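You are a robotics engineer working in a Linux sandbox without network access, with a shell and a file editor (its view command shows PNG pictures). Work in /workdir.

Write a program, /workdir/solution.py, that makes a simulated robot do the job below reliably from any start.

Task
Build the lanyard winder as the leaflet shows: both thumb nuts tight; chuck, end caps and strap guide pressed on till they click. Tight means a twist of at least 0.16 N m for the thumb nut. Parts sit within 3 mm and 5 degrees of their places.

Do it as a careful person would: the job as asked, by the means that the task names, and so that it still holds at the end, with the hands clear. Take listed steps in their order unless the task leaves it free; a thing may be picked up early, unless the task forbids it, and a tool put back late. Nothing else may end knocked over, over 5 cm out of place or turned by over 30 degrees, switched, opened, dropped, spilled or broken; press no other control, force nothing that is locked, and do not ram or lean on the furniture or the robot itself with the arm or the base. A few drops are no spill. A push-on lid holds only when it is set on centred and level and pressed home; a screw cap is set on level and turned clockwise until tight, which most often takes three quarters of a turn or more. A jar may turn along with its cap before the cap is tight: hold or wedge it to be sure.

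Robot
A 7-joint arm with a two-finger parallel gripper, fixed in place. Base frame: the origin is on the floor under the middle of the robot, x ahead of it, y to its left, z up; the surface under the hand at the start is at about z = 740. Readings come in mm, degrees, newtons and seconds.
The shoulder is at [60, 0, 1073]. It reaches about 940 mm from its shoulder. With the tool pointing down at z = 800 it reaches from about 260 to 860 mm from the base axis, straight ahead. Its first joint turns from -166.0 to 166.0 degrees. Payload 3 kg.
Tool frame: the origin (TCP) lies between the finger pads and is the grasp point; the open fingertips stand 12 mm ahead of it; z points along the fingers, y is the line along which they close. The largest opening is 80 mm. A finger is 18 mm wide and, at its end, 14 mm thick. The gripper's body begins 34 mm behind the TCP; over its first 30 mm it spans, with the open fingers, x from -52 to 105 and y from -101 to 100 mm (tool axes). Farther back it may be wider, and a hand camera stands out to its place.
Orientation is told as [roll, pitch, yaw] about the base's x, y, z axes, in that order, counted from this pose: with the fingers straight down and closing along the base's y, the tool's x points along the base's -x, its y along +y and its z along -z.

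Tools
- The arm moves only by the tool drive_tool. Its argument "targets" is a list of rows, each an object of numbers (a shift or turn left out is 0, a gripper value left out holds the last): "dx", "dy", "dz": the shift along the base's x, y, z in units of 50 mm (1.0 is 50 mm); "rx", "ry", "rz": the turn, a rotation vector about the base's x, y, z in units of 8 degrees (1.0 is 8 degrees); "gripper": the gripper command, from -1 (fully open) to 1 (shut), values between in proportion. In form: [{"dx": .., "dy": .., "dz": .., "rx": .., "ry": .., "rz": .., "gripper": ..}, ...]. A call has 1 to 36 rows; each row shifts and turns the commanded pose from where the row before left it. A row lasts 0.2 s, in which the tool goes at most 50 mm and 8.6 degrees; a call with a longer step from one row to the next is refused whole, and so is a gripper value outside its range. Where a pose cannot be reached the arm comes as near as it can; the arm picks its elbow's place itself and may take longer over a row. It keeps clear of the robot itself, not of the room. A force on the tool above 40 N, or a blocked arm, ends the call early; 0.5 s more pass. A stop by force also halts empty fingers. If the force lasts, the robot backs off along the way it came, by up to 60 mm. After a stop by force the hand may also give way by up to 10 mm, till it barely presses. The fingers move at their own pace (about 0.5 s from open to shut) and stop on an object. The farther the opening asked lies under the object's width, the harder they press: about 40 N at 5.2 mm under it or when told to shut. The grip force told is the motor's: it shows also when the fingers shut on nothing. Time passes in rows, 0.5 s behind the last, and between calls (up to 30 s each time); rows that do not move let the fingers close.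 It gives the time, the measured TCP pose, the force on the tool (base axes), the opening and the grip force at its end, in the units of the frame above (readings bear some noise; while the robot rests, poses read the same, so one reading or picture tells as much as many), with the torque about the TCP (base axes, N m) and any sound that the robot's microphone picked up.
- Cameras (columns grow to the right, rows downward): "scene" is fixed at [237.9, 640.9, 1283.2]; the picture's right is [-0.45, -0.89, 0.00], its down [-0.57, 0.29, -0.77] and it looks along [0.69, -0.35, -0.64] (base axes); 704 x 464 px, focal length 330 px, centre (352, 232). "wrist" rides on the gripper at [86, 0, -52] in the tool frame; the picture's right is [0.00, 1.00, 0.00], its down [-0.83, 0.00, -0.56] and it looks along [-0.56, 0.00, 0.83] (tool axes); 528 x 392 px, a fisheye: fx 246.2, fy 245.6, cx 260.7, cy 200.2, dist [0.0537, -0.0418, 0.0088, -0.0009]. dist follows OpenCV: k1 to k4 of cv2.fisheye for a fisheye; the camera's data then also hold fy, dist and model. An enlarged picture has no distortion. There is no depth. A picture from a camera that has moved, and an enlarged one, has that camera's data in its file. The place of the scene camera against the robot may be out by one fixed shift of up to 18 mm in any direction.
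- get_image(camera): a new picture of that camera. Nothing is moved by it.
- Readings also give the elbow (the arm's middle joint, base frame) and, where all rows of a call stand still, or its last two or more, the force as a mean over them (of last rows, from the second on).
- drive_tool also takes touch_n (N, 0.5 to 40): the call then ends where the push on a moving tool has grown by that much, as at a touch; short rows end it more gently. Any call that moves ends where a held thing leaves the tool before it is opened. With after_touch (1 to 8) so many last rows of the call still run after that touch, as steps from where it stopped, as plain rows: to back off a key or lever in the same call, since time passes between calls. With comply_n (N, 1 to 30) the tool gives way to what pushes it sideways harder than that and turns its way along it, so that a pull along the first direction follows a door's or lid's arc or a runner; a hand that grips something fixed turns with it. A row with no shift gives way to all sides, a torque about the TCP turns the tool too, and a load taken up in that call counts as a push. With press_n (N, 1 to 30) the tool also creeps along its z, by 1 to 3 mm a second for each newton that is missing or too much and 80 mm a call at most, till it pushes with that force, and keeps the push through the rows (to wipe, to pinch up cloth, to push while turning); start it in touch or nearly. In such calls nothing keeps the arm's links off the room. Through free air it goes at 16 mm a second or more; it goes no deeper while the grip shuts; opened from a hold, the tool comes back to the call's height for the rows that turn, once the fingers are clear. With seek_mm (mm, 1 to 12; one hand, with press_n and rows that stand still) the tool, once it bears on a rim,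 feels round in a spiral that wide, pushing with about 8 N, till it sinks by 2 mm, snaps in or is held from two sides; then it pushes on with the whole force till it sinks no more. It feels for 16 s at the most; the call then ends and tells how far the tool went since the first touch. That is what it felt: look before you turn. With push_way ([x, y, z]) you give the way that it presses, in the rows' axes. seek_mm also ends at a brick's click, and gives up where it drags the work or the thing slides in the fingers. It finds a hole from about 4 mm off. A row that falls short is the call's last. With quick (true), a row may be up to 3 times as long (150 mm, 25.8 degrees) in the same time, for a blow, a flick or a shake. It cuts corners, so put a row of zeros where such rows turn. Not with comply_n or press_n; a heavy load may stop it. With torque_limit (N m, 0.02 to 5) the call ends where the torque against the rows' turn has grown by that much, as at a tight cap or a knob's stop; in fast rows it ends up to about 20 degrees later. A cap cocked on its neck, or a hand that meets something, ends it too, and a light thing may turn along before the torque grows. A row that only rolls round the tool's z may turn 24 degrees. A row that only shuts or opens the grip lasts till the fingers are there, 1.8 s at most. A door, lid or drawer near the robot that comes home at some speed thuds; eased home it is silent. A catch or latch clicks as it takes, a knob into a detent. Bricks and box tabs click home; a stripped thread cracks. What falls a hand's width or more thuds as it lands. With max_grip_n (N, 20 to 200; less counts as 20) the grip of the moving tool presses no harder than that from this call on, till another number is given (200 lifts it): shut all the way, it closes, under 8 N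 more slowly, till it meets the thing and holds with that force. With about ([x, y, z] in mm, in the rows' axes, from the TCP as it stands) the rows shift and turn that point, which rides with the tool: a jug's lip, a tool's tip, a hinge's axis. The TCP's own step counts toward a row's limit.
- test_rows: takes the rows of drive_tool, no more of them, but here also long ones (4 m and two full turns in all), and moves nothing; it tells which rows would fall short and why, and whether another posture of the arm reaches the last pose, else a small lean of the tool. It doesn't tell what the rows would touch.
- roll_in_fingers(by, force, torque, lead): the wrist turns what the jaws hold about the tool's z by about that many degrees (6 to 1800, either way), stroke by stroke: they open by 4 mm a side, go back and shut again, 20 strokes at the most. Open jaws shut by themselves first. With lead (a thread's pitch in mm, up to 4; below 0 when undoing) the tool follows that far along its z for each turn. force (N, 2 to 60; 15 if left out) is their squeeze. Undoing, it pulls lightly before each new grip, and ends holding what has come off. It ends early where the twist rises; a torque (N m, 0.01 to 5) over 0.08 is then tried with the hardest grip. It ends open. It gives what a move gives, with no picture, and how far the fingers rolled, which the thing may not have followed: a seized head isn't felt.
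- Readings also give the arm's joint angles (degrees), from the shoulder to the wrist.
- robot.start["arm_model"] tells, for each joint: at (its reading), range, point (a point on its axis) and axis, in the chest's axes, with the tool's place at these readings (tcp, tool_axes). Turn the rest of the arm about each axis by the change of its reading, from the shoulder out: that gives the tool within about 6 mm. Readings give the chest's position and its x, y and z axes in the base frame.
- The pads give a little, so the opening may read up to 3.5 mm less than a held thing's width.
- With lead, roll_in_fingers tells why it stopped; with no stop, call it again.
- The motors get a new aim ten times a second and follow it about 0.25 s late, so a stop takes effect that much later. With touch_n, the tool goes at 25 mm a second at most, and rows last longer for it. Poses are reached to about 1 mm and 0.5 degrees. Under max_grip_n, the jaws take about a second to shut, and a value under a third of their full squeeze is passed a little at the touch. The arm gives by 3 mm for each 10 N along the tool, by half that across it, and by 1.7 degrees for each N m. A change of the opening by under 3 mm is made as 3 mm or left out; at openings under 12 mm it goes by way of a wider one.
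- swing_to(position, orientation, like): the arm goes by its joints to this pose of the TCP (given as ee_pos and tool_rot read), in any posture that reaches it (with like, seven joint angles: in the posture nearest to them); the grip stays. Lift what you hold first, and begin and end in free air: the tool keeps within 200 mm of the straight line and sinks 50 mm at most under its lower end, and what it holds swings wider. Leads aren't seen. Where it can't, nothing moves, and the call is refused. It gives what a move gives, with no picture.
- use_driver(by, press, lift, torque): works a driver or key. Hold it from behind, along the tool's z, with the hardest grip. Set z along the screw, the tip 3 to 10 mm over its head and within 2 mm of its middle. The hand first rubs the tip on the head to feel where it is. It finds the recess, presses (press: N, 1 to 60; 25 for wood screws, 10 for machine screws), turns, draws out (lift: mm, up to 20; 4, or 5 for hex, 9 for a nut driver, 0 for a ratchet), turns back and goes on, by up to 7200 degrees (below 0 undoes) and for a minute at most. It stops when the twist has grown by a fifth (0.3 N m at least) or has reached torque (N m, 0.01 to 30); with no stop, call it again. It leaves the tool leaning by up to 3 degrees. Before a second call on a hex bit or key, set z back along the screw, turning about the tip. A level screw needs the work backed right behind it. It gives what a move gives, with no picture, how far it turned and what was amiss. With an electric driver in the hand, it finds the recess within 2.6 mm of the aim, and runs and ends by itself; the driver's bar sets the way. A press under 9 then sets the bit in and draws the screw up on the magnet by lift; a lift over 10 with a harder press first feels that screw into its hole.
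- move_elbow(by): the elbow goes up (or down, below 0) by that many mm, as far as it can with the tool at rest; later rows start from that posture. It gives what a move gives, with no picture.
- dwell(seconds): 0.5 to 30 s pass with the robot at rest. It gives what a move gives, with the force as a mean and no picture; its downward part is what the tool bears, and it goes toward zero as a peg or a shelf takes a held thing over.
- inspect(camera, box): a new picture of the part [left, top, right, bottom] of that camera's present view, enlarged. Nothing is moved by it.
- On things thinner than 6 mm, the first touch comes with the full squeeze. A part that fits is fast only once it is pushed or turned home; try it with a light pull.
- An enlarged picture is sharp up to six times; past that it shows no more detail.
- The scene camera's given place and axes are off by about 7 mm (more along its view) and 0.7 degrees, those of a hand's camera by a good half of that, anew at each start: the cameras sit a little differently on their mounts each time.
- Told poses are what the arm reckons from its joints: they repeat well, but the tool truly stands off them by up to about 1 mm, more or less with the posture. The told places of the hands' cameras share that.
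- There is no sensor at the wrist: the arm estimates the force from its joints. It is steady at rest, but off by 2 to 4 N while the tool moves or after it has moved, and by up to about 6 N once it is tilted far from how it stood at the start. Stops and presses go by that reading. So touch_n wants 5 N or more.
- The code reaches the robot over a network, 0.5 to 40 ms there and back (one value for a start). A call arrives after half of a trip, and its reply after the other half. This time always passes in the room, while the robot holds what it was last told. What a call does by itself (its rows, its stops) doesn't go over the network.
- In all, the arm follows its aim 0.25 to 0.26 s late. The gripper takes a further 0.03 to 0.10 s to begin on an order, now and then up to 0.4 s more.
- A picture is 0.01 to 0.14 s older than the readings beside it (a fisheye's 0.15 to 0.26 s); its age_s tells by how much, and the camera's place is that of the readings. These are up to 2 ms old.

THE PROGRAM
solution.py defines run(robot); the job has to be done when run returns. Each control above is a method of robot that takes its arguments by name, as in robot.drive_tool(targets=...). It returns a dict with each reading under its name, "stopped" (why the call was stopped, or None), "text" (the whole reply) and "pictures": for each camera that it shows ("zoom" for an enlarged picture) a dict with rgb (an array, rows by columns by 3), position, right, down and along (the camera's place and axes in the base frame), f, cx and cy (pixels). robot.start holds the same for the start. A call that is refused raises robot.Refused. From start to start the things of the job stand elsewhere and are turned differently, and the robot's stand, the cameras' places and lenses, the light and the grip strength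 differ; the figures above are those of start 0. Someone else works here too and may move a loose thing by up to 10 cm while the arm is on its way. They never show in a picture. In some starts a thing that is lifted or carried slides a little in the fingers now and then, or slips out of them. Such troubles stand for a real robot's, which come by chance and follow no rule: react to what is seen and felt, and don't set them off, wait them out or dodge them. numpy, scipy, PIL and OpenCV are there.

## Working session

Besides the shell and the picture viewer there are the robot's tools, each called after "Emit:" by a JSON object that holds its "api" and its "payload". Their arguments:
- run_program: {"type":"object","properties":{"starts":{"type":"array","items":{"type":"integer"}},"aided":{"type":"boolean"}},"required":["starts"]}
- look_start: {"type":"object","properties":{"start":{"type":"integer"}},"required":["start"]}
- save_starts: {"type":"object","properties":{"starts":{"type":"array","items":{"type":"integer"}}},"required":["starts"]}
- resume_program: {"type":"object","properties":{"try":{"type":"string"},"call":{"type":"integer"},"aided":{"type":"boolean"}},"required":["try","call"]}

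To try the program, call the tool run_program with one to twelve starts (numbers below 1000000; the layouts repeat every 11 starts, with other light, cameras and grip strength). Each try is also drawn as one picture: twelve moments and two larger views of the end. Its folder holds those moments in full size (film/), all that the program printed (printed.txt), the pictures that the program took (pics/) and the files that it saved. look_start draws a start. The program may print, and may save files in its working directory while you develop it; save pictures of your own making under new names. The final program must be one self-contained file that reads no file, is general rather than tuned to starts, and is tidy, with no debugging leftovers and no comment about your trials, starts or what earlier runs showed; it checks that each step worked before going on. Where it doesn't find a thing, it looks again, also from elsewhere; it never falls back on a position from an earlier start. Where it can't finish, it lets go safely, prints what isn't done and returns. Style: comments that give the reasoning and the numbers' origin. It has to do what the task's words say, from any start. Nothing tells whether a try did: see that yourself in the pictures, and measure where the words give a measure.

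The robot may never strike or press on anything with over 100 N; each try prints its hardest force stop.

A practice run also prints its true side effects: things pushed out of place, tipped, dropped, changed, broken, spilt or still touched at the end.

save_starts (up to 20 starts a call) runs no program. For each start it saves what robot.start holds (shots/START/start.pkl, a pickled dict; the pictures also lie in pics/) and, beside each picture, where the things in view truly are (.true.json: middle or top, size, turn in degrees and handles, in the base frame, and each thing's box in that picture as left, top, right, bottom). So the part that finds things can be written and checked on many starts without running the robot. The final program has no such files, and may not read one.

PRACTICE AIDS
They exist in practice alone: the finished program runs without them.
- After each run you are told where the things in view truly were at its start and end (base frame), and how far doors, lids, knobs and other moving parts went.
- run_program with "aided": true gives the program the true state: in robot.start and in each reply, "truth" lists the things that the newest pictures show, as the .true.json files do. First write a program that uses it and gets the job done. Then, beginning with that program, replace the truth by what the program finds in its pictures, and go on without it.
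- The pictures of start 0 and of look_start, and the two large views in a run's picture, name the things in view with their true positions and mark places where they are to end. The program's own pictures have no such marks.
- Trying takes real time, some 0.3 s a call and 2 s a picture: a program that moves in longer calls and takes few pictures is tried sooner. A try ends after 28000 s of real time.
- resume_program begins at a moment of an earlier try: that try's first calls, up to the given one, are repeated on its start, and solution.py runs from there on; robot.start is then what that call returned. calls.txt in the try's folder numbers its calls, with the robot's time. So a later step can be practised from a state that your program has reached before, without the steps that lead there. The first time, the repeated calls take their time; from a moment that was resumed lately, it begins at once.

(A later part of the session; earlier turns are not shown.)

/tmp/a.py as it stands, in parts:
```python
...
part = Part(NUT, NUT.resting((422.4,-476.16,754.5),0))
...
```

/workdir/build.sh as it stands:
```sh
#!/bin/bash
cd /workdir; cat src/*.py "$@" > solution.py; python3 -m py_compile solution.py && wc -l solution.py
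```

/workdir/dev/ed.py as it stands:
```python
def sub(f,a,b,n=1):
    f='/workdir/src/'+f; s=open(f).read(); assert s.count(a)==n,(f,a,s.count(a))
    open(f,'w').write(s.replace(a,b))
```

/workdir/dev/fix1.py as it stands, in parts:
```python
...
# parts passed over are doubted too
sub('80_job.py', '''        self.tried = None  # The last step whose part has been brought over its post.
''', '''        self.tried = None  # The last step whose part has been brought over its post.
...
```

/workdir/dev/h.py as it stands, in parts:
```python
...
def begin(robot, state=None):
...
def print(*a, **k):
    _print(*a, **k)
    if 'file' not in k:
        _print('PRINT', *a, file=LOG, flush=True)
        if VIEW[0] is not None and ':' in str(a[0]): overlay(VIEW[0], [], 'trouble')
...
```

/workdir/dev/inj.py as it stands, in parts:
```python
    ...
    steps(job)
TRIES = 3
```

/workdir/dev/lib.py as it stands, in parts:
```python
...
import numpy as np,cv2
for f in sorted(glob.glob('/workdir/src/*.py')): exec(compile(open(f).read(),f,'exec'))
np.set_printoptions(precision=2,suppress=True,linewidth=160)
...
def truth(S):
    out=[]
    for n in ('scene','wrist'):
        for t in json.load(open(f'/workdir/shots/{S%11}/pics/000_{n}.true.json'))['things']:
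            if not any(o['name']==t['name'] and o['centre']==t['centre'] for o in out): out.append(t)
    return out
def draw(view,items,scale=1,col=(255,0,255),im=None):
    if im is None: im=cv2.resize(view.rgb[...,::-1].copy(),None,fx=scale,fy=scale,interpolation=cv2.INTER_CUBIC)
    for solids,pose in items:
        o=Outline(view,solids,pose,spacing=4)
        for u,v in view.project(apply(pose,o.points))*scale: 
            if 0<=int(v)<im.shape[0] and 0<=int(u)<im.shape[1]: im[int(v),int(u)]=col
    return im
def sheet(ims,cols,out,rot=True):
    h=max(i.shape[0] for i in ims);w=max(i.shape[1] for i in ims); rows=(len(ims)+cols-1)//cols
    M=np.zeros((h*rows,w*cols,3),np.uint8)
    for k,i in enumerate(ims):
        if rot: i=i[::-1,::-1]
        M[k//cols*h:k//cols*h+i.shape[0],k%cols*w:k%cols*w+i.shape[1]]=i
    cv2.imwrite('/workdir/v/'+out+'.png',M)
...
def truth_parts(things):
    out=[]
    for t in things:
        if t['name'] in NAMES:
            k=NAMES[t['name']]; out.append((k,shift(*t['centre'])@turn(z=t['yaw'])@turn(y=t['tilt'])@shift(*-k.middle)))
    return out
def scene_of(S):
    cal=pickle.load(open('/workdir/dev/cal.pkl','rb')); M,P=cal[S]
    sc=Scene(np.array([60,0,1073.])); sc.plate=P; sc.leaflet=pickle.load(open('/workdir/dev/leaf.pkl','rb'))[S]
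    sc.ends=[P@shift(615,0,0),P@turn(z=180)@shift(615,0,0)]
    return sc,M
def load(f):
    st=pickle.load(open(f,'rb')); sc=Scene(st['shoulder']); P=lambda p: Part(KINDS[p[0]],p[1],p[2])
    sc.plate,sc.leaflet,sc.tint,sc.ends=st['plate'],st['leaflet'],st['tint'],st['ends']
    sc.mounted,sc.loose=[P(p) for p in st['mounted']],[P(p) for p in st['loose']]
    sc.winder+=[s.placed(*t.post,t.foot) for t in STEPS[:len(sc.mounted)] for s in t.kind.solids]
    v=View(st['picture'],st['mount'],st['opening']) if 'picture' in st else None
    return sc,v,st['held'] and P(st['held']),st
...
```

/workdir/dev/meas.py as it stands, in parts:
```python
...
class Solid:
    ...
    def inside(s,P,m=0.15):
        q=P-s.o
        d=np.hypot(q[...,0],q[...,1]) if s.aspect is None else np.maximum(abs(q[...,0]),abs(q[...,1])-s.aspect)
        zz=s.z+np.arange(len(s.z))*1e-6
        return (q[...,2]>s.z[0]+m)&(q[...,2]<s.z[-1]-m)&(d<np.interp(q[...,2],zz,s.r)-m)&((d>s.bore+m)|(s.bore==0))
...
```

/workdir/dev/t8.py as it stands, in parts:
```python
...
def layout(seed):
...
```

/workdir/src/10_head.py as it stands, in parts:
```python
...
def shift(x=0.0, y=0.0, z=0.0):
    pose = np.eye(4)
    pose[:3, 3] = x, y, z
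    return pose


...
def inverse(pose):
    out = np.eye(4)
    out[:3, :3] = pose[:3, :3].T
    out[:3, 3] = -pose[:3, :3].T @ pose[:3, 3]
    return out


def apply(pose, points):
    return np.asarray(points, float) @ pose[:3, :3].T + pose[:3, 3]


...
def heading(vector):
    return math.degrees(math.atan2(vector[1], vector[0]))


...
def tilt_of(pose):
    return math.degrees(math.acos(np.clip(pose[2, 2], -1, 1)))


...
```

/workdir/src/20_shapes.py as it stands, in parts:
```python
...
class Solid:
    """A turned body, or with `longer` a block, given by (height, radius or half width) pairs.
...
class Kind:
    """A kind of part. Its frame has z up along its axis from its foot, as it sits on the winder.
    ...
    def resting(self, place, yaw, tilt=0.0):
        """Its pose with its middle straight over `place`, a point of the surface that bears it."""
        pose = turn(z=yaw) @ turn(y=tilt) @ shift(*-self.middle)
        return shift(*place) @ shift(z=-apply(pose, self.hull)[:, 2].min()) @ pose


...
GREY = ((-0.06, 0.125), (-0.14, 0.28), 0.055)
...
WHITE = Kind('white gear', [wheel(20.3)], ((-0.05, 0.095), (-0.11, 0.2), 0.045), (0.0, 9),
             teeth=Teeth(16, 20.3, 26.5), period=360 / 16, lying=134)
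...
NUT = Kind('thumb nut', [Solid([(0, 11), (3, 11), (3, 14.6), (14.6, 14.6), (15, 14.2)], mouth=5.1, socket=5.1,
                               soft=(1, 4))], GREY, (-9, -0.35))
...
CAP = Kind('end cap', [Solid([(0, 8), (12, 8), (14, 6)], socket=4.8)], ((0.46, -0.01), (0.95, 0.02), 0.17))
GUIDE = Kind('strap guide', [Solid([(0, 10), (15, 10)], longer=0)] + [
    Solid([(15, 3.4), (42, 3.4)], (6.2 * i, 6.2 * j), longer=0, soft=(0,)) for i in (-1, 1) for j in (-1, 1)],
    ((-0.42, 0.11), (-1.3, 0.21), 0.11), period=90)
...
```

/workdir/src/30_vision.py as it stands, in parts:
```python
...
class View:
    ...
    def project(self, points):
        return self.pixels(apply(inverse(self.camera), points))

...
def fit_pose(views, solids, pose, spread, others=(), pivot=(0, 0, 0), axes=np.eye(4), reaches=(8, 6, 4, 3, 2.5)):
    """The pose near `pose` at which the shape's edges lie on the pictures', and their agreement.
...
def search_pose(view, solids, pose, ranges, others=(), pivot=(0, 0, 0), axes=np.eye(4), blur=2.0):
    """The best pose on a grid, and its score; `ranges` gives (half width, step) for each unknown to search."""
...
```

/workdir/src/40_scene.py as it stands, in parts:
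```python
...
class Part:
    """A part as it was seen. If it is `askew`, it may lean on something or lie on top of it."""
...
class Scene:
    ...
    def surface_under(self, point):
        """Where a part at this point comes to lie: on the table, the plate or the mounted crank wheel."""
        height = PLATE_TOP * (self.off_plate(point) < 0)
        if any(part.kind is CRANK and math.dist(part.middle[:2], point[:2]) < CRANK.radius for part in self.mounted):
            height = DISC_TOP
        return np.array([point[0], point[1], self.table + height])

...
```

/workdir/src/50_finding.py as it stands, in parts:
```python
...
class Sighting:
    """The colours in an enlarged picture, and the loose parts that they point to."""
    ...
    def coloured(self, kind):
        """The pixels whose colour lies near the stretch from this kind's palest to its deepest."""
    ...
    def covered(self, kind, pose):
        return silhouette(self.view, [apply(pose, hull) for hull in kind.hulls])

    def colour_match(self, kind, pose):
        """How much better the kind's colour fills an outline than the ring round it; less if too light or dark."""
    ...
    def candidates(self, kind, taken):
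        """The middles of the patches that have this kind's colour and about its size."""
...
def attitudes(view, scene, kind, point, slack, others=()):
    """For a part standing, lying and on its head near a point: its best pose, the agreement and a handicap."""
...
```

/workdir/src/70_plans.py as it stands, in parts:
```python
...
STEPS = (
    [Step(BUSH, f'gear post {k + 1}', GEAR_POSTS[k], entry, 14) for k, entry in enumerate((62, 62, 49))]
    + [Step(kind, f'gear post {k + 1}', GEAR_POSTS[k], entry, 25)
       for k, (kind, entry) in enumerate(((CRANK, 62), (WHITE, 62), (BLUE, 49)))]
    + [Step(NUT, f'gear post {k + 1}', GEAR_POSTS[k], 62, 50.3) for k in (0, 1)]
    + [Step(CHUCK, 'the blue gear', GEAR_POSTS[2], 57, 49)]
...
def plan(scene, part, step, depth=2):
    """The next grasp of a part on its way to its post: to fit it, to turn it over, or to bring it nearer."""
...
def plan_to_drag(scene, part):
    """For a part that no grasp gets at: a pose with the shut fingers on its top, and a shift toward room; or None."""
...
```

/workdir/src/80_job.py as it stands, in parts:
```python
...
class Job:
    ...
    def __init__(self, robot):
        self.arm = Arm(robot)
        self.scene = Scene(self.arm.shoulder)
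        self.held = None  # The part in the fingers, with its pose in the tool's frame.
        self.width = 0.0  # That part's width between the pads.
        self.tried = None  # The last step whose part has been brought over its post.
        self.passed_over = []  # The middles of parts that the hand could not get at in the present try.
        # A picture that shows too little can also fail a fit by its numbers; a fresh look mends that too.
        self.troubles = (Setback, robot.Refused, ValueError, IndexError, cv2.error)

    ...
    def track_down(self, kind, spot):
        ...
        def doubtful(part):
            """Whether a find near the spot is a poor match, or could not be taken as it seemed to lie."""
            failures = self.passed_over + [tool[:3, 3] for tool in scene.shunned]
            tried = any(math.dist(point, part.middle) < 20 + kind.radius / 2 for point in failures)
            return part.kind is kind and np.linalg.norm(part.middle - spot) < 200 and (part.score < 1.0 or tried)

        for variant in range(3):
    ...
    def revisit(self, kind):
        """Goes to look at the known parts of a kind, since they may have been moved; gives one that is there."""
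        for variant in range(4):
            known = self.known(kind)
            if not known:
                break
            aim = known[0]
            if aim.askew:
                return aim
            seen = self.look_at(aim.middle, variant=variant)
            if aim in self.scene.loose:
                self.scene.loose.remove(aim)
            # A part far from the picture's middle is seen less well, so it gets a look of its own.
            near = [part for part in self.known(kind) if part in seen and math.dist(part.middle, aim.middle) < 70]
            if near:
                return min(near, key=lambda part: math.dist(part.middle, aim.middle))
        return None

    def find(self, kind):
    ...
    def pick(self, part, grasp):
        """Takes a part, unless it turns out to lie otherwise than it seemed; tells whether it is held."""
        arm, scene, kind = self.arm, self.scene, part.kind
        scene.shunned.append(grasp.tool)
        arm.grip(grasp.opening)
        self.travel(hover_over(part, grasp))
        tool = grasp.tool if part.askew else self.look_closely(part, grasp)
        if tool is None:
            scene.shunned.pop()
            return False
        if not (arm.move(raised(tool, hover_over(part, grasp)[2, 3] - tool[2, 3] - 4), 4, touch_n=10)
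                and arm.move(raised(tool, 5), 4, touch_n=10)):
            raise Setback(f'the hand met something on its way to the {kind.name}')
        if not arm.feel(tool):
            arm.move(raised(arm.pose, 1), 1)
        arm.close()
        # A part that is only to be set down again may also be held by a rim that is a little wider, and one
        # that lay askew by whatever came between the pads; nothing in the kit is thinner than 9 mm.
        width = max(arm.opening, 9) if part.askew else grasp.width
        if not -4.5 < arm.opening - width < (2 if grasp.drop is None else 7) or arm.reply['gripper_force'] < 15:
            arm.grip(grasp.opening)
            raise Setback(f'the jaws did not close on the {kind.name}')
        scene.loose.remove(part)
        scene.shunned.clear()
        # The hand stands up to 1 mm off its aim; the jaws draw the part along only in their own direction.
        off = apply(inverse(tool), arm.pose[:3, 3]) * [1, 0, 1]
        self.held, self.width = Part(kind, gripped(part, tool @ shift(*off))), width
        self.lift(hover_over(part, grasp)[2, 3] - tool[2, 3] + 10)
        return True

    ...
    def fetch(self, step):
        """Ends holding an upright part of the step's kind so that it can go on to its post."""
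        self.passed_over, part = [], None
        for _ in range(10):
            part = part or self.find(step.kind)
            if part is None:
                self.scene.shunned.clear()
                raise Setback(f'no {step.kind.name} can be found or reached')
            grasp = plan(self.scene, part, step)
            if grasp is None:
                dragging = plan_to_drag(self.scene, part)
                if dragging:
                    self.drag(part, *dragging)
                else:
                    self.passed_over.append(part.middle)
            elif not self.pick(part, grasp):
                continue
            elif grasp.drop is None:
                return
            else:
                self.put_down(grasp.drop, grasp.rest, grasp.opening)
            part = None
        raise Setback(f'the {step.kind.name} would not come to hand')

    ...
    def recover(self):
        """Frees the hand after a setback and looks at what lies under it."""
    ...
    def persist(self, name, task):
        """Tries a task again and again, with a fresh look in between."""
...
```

```bash
cd /workdir && grep -v '^  #' runs/033_start111/log.txt | sed 's/np.float64//g' | cut -c1-170 | head -30; cat > dev/r1.py <<'EOF'
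def run(robot):
    job = begin(robot, '/workdir/runs/032_start120/s_drop7.pkl')
    step = STEPS[7]; job.held = None
    try:
        job.recover()
        job.persist(step.name, partial(job.fetch, step)); print('OK')
    except Exception: print(traceback.format_exc())
EOF
./build.sh dev/h.py dev/r1.py
```

```text
winder_in 0.70 [-0.21  0.05  0.05]
take_in [('end cap', [501.0, 150.0, 746.0], 0, (1.43))]
take_in [('end cap', [501.0, 150.0, 746.0], 0, (1.4))]
take_in [('end cap', [501.0, 150.0, 746.0], 0, (1.35)), ('white gear', [629.0, 270.0, 765.0], 0, (1.14))]
===== white gear on gear post 2 real 324 cpu 3
winder_in 0.76 [ 0.18 -0.06  0.57]
see_mounted uvz [-31.55  -0.05  31.45] tilt 0.0 yaw -5.0 above 5.88 agree 0.13
winder_in 0.80 [0.15 0.14 0.27]
see_mounted uvz [-31.82  -0.02  30.38] tilt 0.0 yaw -7.9 above 5.11 agree 0.17
winder_in 0.70 [ 0.42  0.12 -0.17]
see_mounted uvz [-31.31   0.16  30.59] tilt 0.0 yaw 2.2 above 5.76 agree 0.12
take_in []
take_in [('end cap', [501.0, 150.0, 746.0], 0, (1.43)), ('roller', [625.0, 271.0, 767.0], 0, (0.83))]
take_in []
take_in [('end cap', [501.0, 150.0, 746.0], 0, (1.34)), ('roller', [718.0, 26.0, 753.0], 0, (1.22)), ('white gear', [628.0, 269.0, 765.0], 0, (1.1))]
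take_in []
take_in []
take_in [('blue gear', [416.0, 378.0, 755.0], 0, (0.96))]
take_in [('thumb nut', [475.0, 40.0, 747.0], 0, (1.29)), ('end cap', [501.0, 150.0, 746.0], 0, (1.29)), ('blue gear', [416.0, 379.0, 755.0], 0, (1.03))]
take_in [('thumb nut', [474.0, 40.0, 747.0], 0, (1.34)), ('end cap', [501.0, 151.0, 746.0], 0, (1.27)), ('end cap', [534.0, -77.0, 746.0], 0, (1.25)), ('chuck', [431.0, -
take_in [('chuck', [431.0, -54.0, 752.0], 108, (1.34)), ('end cap', [534.0, -77.0, 746.0], 0, (1.27)), ('end cap', [605.0, -142.0, 746.0], 0, (1.24)), ('roller', [433.0, 
take_in [('thumb nut', [786.0, -261.0, 747.0], 0, (1.31)), ('end cap', [604.0, -142.0, 746.0], 0, (1.3)), ('roller', [606.0, -189.0, 753.0], 0, (1.21)), ('strap guide', [
take_in [('end cap', [533.0, -77.0, 746.0], 0, (1.32)), ('end cap', [605.0, -142.0, 746.0], 0, (1.24)), ('strap guide', [755.0, -124.0, 749.0], 90, (1.22)), ('roller', [7
take_in [('roller', [717.0, 27.0, 753.0], 0, (1.27))]
take_in [('roller', [621.0, 268.0, 767.0], 0, (1.06))]
take_in []
take_in []
take_in []
take_in []
find_askew white gear [620.19 319.17 739.38] (array([619.43, 271.45, 786.26]), 0)
2238 solution.py
```

Emit:
{"api": "resume_program", "payload": {"try": "032_start120", "call": 613}}

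```text
start 120: the program ran to its end; ended at 942 s after 60 calls; force stops 0; side effects: wnd nut is still touched; picture: runs/034_start120/film.png
truly, at the start (base frame, mm): brass bush middle [607.0, 547.0, 745.0], turned 121.0 degrees; brass bush middle [538.0, 493.0, 745.0], turned 51.0 degrees; brass bush middle [456.0, 294.0, 745.0], turned -134.0 degrees; crank wheel middle [725.0, 449.0, 765.0], turned 173.0 degrees; white gear middle [380.0, 281.0, 752.0], turned 62.0 degrees; blue gear middle [709.0, 601.0, 756.0], turned -4.0 degrees; guide roller middle [722.0, -123.0, 754.0], turned 107.0 degrees; guide roller middle [663.0, -122.0, 754.0], turned -88.0 degrees; guide roller middle [745.0, 69.0, 754.0], turned -9.0 degrees; thumb nut middle [402.0, -230.0, 747.0], turned 140.0 degrees; thumb nut middle [511.0, 60.0, 747.0], turned 6.0 degrees; card chuck middle [760.0, -228.0, 752.0], turned -158.0 degrees; end cap middle [492.0, -20.0, 747.0], turned -64.0 degrees; end cap middle [472.0, -138.0, 747.0], turned -11.0 degrees; end cap middle [461.0, -243.0, 747.0], turned -64.0 degrees; strap guide middle [657.0, -211.0, 750.0], turned -146.0 degrees
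truly, at the end (base frame, mm): brass bush middle [620.0, 96.0, 759.0], turned -172.0 degrees; crank wheel middle [620.0, 220.0, 790.0], turned -88.0 degrees; white gear middle [620.0, 141.0, 777.0], turned 123.0 degrees; blue gear middle [530.0, 365.0, 756.0], turned 103.0 degrees; guide roller middle [722.0, -123.0, 754.0], turned 107.0 degrees; guide roller middle [663.0, -122.0, 754.0], turned -88.0 degrees; guide roller middle [745.0, 69.0, 754.0], turned -9.0 degrees; thumb nut middle [758.0, 173.0, 782.0], turned 115.0 degrees; thumb nut middle [620.0, 220.0, 805.0], turned 63.0 degrees; card chuck middle [760.0, -228.0, 752.0], turned -158.0 degrees; end cap middle [492.0, -20.0, 747.0], turned -64.0 degrees; end cap middle [472.0, -138.0, 747.0], turned -11.0 degrees; end cap middle [461.0, -243.0, 747.0], turned -64.0 degrees; strap guide middle [657.0, -211.0, 750.0], turned -146.0 degrees; winder leaflet middle [885.0, 131.0, 873.0], turned -92.0 degrees; winder base middle [620.0, 110.0, 795.0], turned -90.0 degrees
thumb nut on gear post 2: the thumb nut is no longer where it was seen
thumb nut on gear post 2: the thumb nut left the fingers
OK
```

```bash
cd /workdir && cat > /tmp/b.py <<'EOF'
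exec(open('/workdir/dev/lib.py').read())
ims=[]
for f in sorted(glob.glob('/workdir/runs/034_start120/v*_z.pkl')):
    sc,v,_,st=load(f)
    p=np.array([769.6,120.3,754.3])
    if not v.inside(v.project(p)) or int(f[-9:-6])>660: continue
    r=list(attitudes(v,sc,NUT,p,6))
    print(f[-10:], np.linalg.norm(v.camera[:3,3]-p).round(), [(round(tilt_of(a)),round(heading(a[:,2])),apply(a,NUT.middle).round(1).tolist(),round(b,2)) for a,b,c in r][:2])
    if np.linalg.norm(v.camera[:3,3]-p)<200: ims.append(draw(v,[(NUT.solids,r[1][0])],1))
for f in sorted(glob.glob('/workdir/runs/033_start111/v*_z.pkl'))[:12]:
    sc,v,_,st=load(f)
    p=np.array([619.5,271.5,787])
    if not v.inside(v.project(p)): continue
    s=Sighting(v,sc); c=[x.round() for x in s.candidates(WHITE,np.zeros_like(s.open)) if math.dist(x[:2],p[:2])<60]
    a=next(attitudes(v,sc,WHITE,p,11))
    sh=s.covered(WHITE,a[0])
    print(f[-10:], c, round(a[1],2), round(s.colour_match(WHITE,a[0]),2), 'open', s.open[sh].mean().round(2))
    if len(ims)<3 and np.linalg.norm(v.camera[:3,3]-p)>260:
        im=v.rgb[...,::-1].copy(); im[~s.open]//=2; im[s.coloured(WHITE)&s.open]=(255,0,255); ims.append(im)
sheet(ims,3,'a')
EOF
python /tmp/b.py
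```

```text
v617_z.pkl 490.0 [(0, -122, [766.5, 117.6, 747.2], 0.38), (90, -95, [763.4, 119.4, 754.3], 0.46)]
v620_z.pkl 455.0 [(0, 103, [767.1, 119.7, 747.2], 0.39), (90, 94, [770.5, 118.8, 754.3], 0.13)]
v623_z.pkl 431.0 [(0, -156, [769.6, 122.6, 747.2], 0.38), (90, -104, [771.4, 119.5, 754.3], 0.59)]
v626_z.pkl 456.0 [(0, -112, [763.8, 126.7, 747.2], 0.34), (90, -111, [774.5, 114.8, 754.3], 0.39)]
v629_z.pkl 282.0 [(0, -6, [767.6, 119.9, 747.2], 0.33), (90, -94, [767.2, 119.9, 754.3], 0.49)]
v634_z.pkl 124.0 [(0, -50, [775.3, 114.2, 747.2], 0.12), (90, 82, [769.9, 116.9, 754.2], 0.31)]
v639_z.pkl 365.0 [(0, -42, [773.0, 119.9, 747.2], 0.42), (90, 87, [769.5, 118.5, 754.3], 0.36)]
v642_z.pkl 365.0 [(0, 44, [771.5, 122.3, 747.2], 0.46), (90, -96, [769.9, 120.4, 754.3], 0.74)]
v645_z.pkl 365.0 [(0, -177, [767.9, 115.1, 747.2], 0.35), (90, -99, [770.4, 119.5, 754.3], 0.41)]
v659_z.pkl 366.0 [(0, -25, [766.7, 115.7, 747.2], 0.08), (90, 175, [769.3, 115.1, 754.3], 0.19)]
v378_z.pkl [] 0.74 0.0 open 0.27
v381_z.pkl [array([627., 256., 765.])] 0.75 0.0 open 0.34
v384_z.pkl [] 0.73 0.0 open 0.23
v387_z.pkl [array([627., 257., 765.])] 0.73 0.71 open 0.39
v390_z.pkl [array([628., 264., 765.]), array([628., 265., 765.]), array([628., 266., 765.])] 0.63 0.65 open 0.37
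v393_z.pkl [] 0.65 0.0 open 0.27
v396_z.pkl [array([628., 262., 765.])] 0.67 0.72 open 0.43
v399_z.pkl [array([626., 256., 765.])] 0.67 0.72 open 0.39
v402_z.pkl [array([626., 255., 765.])] 0.71 0.71 open 0.36
v405_z.pkl [] 0.71 0.0 open 0.27
v408_z.pkl [array([627., 260., 765.])] 0.73 0.69 open 0.39
v411_z.pkl [array([626., 258., 765.])] 0.7 0.68 open 0.39
```

View /workdir/v/a.png

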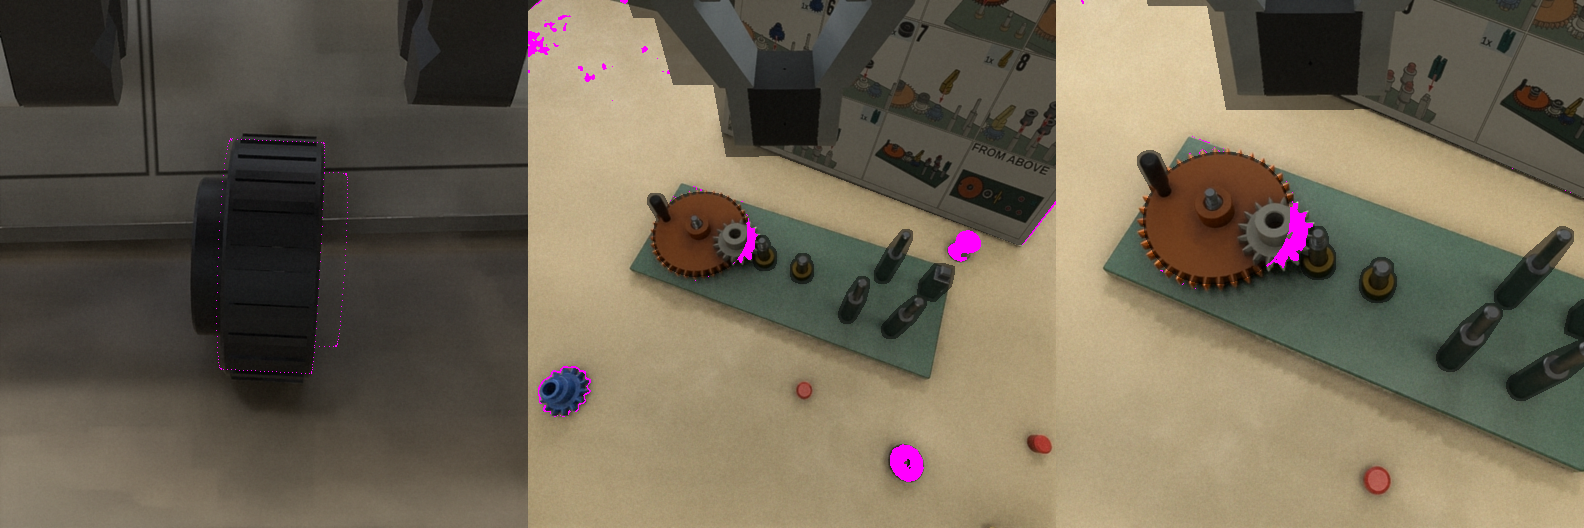

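```bash
cd /workdir && cp src_v4/20_shapes.py src_v4/40_scene.py src_v4/50_finding.py src/ && cat > dev/fix2.py <<'EOF'
import sys
sys.path.insert(0, 'dev')
from ed import sub
sub('80_job.py', '''        self.passed_over = []  # The middles of parts that the hand could not get at in the present try.
''', '''        self.passed_over = []  # The middles of parts that the hand could not get at in the present try.
        self.in_vain = []  # Where a part has been sought, or reached for, since one last came to hand.
''')
sub('80_job.py', '''            """Whether a find near the spot is a poor match, or could not be taken as it seemed to lie."""
            failures = self.passed_over + [tool[:3, 3] for tool in scene.shunned]
            tried = any(math.dist(point, part.middle) < 20 + kind.radius / 2 for point in failures)
            return part.kind is kind and np.linalg.norm(part.middle - spot) < 200 and (part.score < 1.0 or tried)
''', '''            """Whether a find near the spot is a poor match, or has led nowhere before."""
            tried = any(math.dist(point, part.middle) < 15 for point in self.in_vain)
            return part.kind is kind and math.dist(part.middle, spot) < 200 and (part.score < 1.0 or tried)
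''')
sub('80_job.py', '''                return min(near, key=lambda part: math.dist(part.middle, aim.middle))
''', '''                return min(near, key=lambda part: math.dist(part.middle, aim.middle))
            self.in_vain.append(aim.middle)
''')
sub('80_job.py', '''            grasp = plan(self.scene, part, step)
''', '''            self.in_vain.append(part.middle)
            grasp = plan(self.scene, part, step)
''')
sub('80_job.py', '''        scene.loose.remove(part)
        scene.shunned.clear()
''', '''        scene.loose.remove(part)
        scene.shunned.clear()
        self.in_vain.clear()
''')
EOF
python dev/fix2.py; cat > /tmp/b.py <<'EOF'
exec(open('/workdir/dev/lib.py').read())
p=np.array([769.6,120.3,754.3])
def loc2(view, kind, poses, slack, swing, others, n):
    solids = kind.solids
    pixel = np.linalg.norm(view.camera[:3, 3] - poses[0][:3, 3]) / view.focal[0]
    step = max(2 * pixel, slack / (20 if kind.teeth else 7))
    turns = (swing, min(np.degrees(step / kind.radius), swing / 3)) if swing else None
    trials = [search_pose(view, solids, pose, [(slack, step), (slack, step), None, None, None, turns], others, kind.middle, blur=round(0.6 * step / pixel)) for pose in poses]
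    out=[]
    for pose,s in sorted(trials,key=lambda t:-t[1])[:n]:
        q,e=fit_pose([view], solids, pose, (3, 3, 0.4, 0, 0, 5 * bool(swing)), others, kind.middle, reaches=np.geomspace(max(1.5 * step / pixel, 4), 2.5, 5))
        out.append((round(float(s),2),round(heading(q[:,2])),apply(q,kind.middle).round(1).tolist(),round(e,2)))
    return out
for R in (14.6,15.0,15.3):
  K=Kind('n',[Solid([(0, 11), (3, 11), (3, R), (14.6, R), (15, R-.4)], mouth=5.1, socket=5.1, soft=(1, 4))], GREY)
  for n in (629,634,642):
    sc,v,_,st=load(f'/workdir/runs/034_start120/v{n}_z.pkl')
    print(R,n,loc2(v,K,[K.resting(sc.surface_under(p),y,90) for y in range(0,360,30)],6,15,[],3))
EOF
python /tmp/b.py
```

```text
14.6 629 [(0.44, -94, [767.2, 119.9, 754.3], 0.49), (0.31, -101, [774.4, 119.1, 754.3], 0.36), (0.29, 79, [765.0, 120.8, 754.3], 0.35)]
14.6 634 [(0.2, 82, [769.9, 116.9, 754.2], 0.31), (0.15, -97, [769.8, 119.8, 754.1], 0.42), (0.14, -131, [770.3, 115.9, 754.2], 0.2)]
14.6 642 [(0.6, -96, [769.9, 120.4, 754.3], 0.74), (0.54, -101, [770.2, 120.2, 754.3], 0.78), (0.44, 84, [769.7, 118.0, 754.3], 0.55)]
15.0 629 [(0.46, -94, [766.7, 119.9, 754.7], 0.52), (0.32, 79, [764.7, 120.8, 754.7], 0.34), (0.31, 79, [764.8, 120.8, 754.7], 0.33)]
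15.0 634 [(0.18, 82, [770.3, 116.8, 754.3], 0.3), (0.15, -98, [770.1, 119.5, 754.3], 0.39), (0.14, -96, [770.0, 119.9, 754.4], 0.4)]
15.0 642 [(0.6, -97, [769.8, 120.2, 754.7], 0.78), (0.51, -101, [769.9, 120.1, 754.7], 0.74), (0.47, 84, [769.6, 117.9, 754.7], 0.55)]
15.3 629 [(0.45, -97, [766.4, 120.1, 755.0], 0.47), (0.32, 80, [764.2, 120.8, 755.0], 0.32), (0.3, 78, [765.7, 120.6, 755.0], 0.33)]
15.3 634 [(0.16, 82, [769.9, 116.9, 754.6], 0.22), (0.13, -98, [769.2, 119.6, 754.6], 0.41), (0.13, -96, [769.8, 119.9, 754.6], 0.38)]
15.3 642 [(0.6, -96, [769.7, 120.0, 755.0], 0.74), (0.53, -102, [770.1, 119.9, 755.0], 0.74), (0.46, 83, [769.5, 117.8, 755.0], 0.53)]
```

```bash
cd /workdir && sed -i 's/^TRIES = 3/TRIES = 5/' dev/inj.py && ./build.sh dev/h.py dev/inj.py && (timeout 560 python dev/t8.py "range(1,80,2)" 2>&1 | grep -v -E '^[0-9]+ +[0-9]+s$' | tail -20)
```

```text
2262 solution.py
21  8 chuck: drag(r724 t12 c7 [-68. -18.] 0s); 6s
31  12 end cap: pass; 13 end cap: pass; 14 end cap: FAIL [112.  91.   7.] r=703 t0; 15 strap guide: <NOROUTE hover>; 23s
33  3 crank wheel: drag(r889 t48 c50 [-18. -68.] 1s) <NOROUTE hover>; 8s
53  5 blue gear: drag(r895 t49 c40 [ 61. -35.] 0s); 7s
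67  2 brass bush: drag(r884 t49 c49 [ 68. -18.] 0s); 7s
75  7 thumb nut: drag(r893 t49 c41 [-18. -68.] 0s); 8 chuck: drag(r848 t24 c15 [-49. -50.] 0s); 11s
```

```bash
cd /workdir && cat dev/t8.py; sed 's#/workdir/src/#/workdir/src_v4/#' dev/lib.py > /tmp/lib4.py; sed 's#/workdir/dev/lib.py#/tmp/lib4.py#; s#dev/lib.py#/tmp/lib4.py#' dev/t8.py > /tmp/t8_4.py; python /tmp/t8_4.py "[31,33]"
```

```text
exec(open('dev/lib.py').read())
POOL={k:[] for k in KINDS}
for S in range(11,22):
    sc,M=scene_of(S)
    for k,T in truth_parts(truth(S)): POOL[k].append(apply(inverse(sc.plate),apply(T,k.middle))[:2])
def layout(seed):
    rng=np.random.default_rng(seed); sc,M=scene_of(11+seed%11); o,_=scene_of(11+int(rng.integers(11)))
    sc.leaflet=sc.plate@inverse(o.plate)@o.leaflet
    leaf=apply(sc.leaflet,LEAFLET_CLOUD)[:,:2]; P=[]
    for k in KINDS:
        for _ in range(sum(s.kind is k for s in STEPS)):
            while 1:
                uv=POOL[k][rng.integers(len(POOL[k]))]+rng.uniform(-60,60,2)
                p=Part(k,k.resting(apply(sc.plate,(*uv,0)),rng.uniform(0,360),k.lying if k in(CHUCK,GUIDE) else 0),1.2); c=apply(p.pose,k.cloud)
                r=np.linalg.norm((p.middle-sc.shoulder)[:2])
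                if 360<r<895 and sc.off_plate(c).min()>18 and cdist(c[:,:2],leaf).min()>22 and all(cdist(c[:,:2],q).min()>18 for q in P) and abs(uv[0])<545: break
            P.append(c[:,:2]); sc.loose.append(p)
    return sc,rng
def work(sc,step,here):
    """plans one step; gives the text of what is odd, and the hand's pose"""
    txt=''; passed=[]
    def go(goal,boxes,tag):
        nonlocal here,txt
        r=route(sc,here,goal,boxes)
        if r is None: txt+=' <NOROUTE %s>'%tag; return False
        here=goal; return True
    ps=sorted([p for p in sc.loose if p.kind is step.kind],key=lambda p:np.linalg.norm(p.middle-here[:3,3])); part=ps[0]
    for n in range(8):
        uv=apply(inverse(sc.plate),part.middle).round()
        if not any(route(sc,here,vp,hand_boxes(40)) and go(vp,hand_boxes(40),'view') for vp in viewpoints(sc,part.middle,286,hand_boxes(40))): txt+=' <NOVIEW %s>'%uv
        t=time.time(); g=plan(sc,part,step); dt=time.time()-t
        if dt>6: txt+=' %.0fs'%dt
        if g is None:
            t=time.time(); d=plan_to_drag(sc,part)
            if d:
                g,x=d; txt+=' drag(r%.0f t%.0f c%.0f %s %.0fs)'%(np.linalg.norm((part.middle-sc.shoulder)[:2]),180-tilt_of(g.tool),g.cost,(inverse(sc.plate)[:3,:3]@x)[:2].round(),time.time()-t)
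                if not go(hover_over(part,g),hand_boxes(0),'hover'): sc.shunned.append(g.tool); continue
                part.put(shift(*x)@part.pose); here=shift(*x)@here; continue
            passed.append(part); rest=[p for p in ps if p not in passed]
            if rest: part=rest[0]; txt+=' pass'; continue
            txt+=' FAIL %s r=%.0f t%.0f'%(uv,np.linalg.norm((part.middle-sc.shoulder)[:2]),tilt_of(part.pose)); break
        if not go(hover_over(part,g),hand_boxes(g.opening),'hover'): sc.shunned.append(g.tool); continue
        sc.shunned.clear()
        ih=gripped(part,g.tool); hb=np.concatenate([hand_boxes(g.width),boxes_round(part.kind,ih)])
        sc.loose.remove(part); here=raised(hover_over(part,g),10)
        if g.drop is None:
            seat,c=best_seat(sc,step,ih,g.width+8)
            if seat is None: txt+=' <NOSEAT>'; sc.loose.append(part); break
            go(raised(seat,step.rise+14)@inverse(ih),hb,'seat'); sc.mounted.append(Part(step.kind,seat))
            here=raised(here,max(step.entry,step.foot+step.kind.height)+sc.table+28-here[2,3]); return txt,here
        go(raised(g.drop,30)@inverse(ih),hb,'drop'); sc.loose.append(part); part.put(g.rest)
        here=raised(here,max(part.top+28-here[2,3],-10))
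    else: txt+=' LOOP'
    sc.loose.remove(part); sc.mounted.append(Part(step.kind,sc.plate@shift(*step.post,step.foot)))
    return txt,here
if __name__=='__main__':
  for seed in eval(sys.argv[1]):
    sc,rng=layout(seed); here=tool_pose((420,0,1100),0); line=''; T0=time.time()
    for i,step in enumerate(STEPS):
        txt,here=work(sc,step,here)
        if txt: line+=' %d %s:%s;'%(i,step.kind.name,txt)
    print(seed,line,'%.0fs'%(time.time()-T0),flush=True)
31  12 end cap: pass; 13 end cap: pass; 14 end cap: FAIL [112.  91.   7.] r=703 t0; 15 strap guide: <NOROUTE hover>; 22s
33  3 crank wheel: drag(r889 t48 c50 [-18. -68.] 1s) <NOROUTE hover>; 8s
```

```bash
cd /workdir && cat > /tmp/c.py <<'EOF'
import sys; sys.argv=['x']; __name__='m'
exec(open('dev/t8.py').read())
for S in range(11,22):
    sc,M=scene_of(S); L=inverse(sc.plate)@sc.leaflet
    print(S%11,'leaflet',L[:2,3].round(),round(heading(L[:,0])),[(k.name[:6],apply(inverse(sc.plate),apply(T,k.middle))[:2].round().tolist(), round(-apply(inverse(sc.leaflet),apply(T,k.middle))[1])) for k,T in truth_parts(truth(S)) if (lambda p:abs(p[0])<200 and p[1]>0)(apply(inverse(sc.plate),apply(T,k.middle)))])
sc,_=layout(31); L=inverse(sc.plate)@sc.leaflet; print(L[:2,3],heading(L[:,0]), apply(inverse(L),(112,91,0)))
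print([(p.kind.name,apply(inverse(sc.plate),p.middle)[:2].round().tolist()) for p in sc.loose if p.kind in (CAP,GUIDE)])
EOF
python /tmp/c.py
```

```text
0 leaflet [  3. 171.] 0 []
1 leaflet [ 42. 154.] -5 [('roller', [181.0, 97.0], 45)]
2 leaflet [-16. 175.] 2 [('roller', [54.0, 103.0], 75)]
3 leaflet [ 17. 176.] 1 [('roller', [93.0, 132.0], 46)]
4 leaflet [-42. 173.] 0 [('end ca', [42.0, 142.0], 31), ('end ca', [162.0, 124.0], 49)]
5 leaflet [ -6. 167.] 0 [('brass ', [-73.0, 126.0], 41), ('end ca', [92.0, 113.0], 55), ('end ca', [143.0, 111.0], 57)]
6 leaflet [-56. 132.] -5 []
7 leaflet [-88. 158.] 0 [('brass ', [-148.0, 111.0], 48), ('roller', [-5.0, 109.0], 48), ('roller', [163.0, 124.0], 32), ('end ca', [52.0, 120.0], 37), ('end ca', [90.0, 118.0], 39)]
8 leaflet [ 58. 156.] -1 [('roller', [-34.0, 101.0], 55), ('end ca', [46.0, 117.0], 38)]
9 leaflet [-14. 168.] 4 [('thumb ', [-22.0, 111.0], 57)]
10 leaflet [-25. 174.] -2 [('roller', [40.0, 124.0], 47)]
[-56. 132.] -4.5000000000000036 [170.7  -27.69  -0.  ]
[('strap guide', [272.0, 11.0]), ('end cap', [112.0, 91.0]), ('end cap', [181.0, -156.0]), ('end cap', [391.0, 104.0])]
```

```bash
cd /workdir && cat > dev/t13.py <<'EOF'
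# caps between the roller posts and the leaflet
exec(open('/workdir/dev/lib.py').read())
import multiprocessing as mp
run, done, dist = sys.argv[1], int(sys.argv[2]), float(sys.argv[3])
def one(xy):
    sc,_,_,_ = load(f'/workdir/runs/{run}/s_done{done}.pkl')
    sc.leaflet = sc.plate @ shift(0, xy[1]+dist, 0)
    step = STEPS[done+1]; kind = step.kind
    part = Part(kind, kind.resting(sc.surface_under(apply(sc.plate, (*xy, 0))), 0)); sc.loose=[part]
    if plan(sc, part, step): return '.'
    if plan_to_drag(sc, part): return 'd'
    return '#'
xs, ys = range(30, 181, 15), (114,108,102,96,90)
t=time.time()
with mp.Pool(2) as pool: r = pool.map(one, [(x,y) for y in ys for x in xs], 1)
print('    ',list(xs))
for k,y in enumerate(ys): print('%4d'%y, ' '.join(r[k*len(xs):(k+1)*len(xs)]))
print('%.0fs'%(time.time()-t))
EOF
export OMP_NUM_THREADS=1; timeout 280 python dev/t13.py 031_start108 13 31; timeout 280 python dev/t13.py 031_start108 10 32
```

```text
     [30, 45, 60, 75, 90, 105, 120, 135, 150, 165, 180]
 114 . . . . . d . . . . .
 108 . . . . . d . . . . .
 102 . . . . . # d . . . .
  96 . . . . . # d d d . .
  90 . . . # # # d d . . .
58s
     [30, 45, 60, 75, 90, 105, 120, 135, 150, 165, 180]
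 114 . . . . . d . . . . .
 108 . . . . . d . . . . .
 102 . . . . . d d . . . .
  96 . . . . . d d . . . .
  90 . . . . d d d . . . .
47s
```

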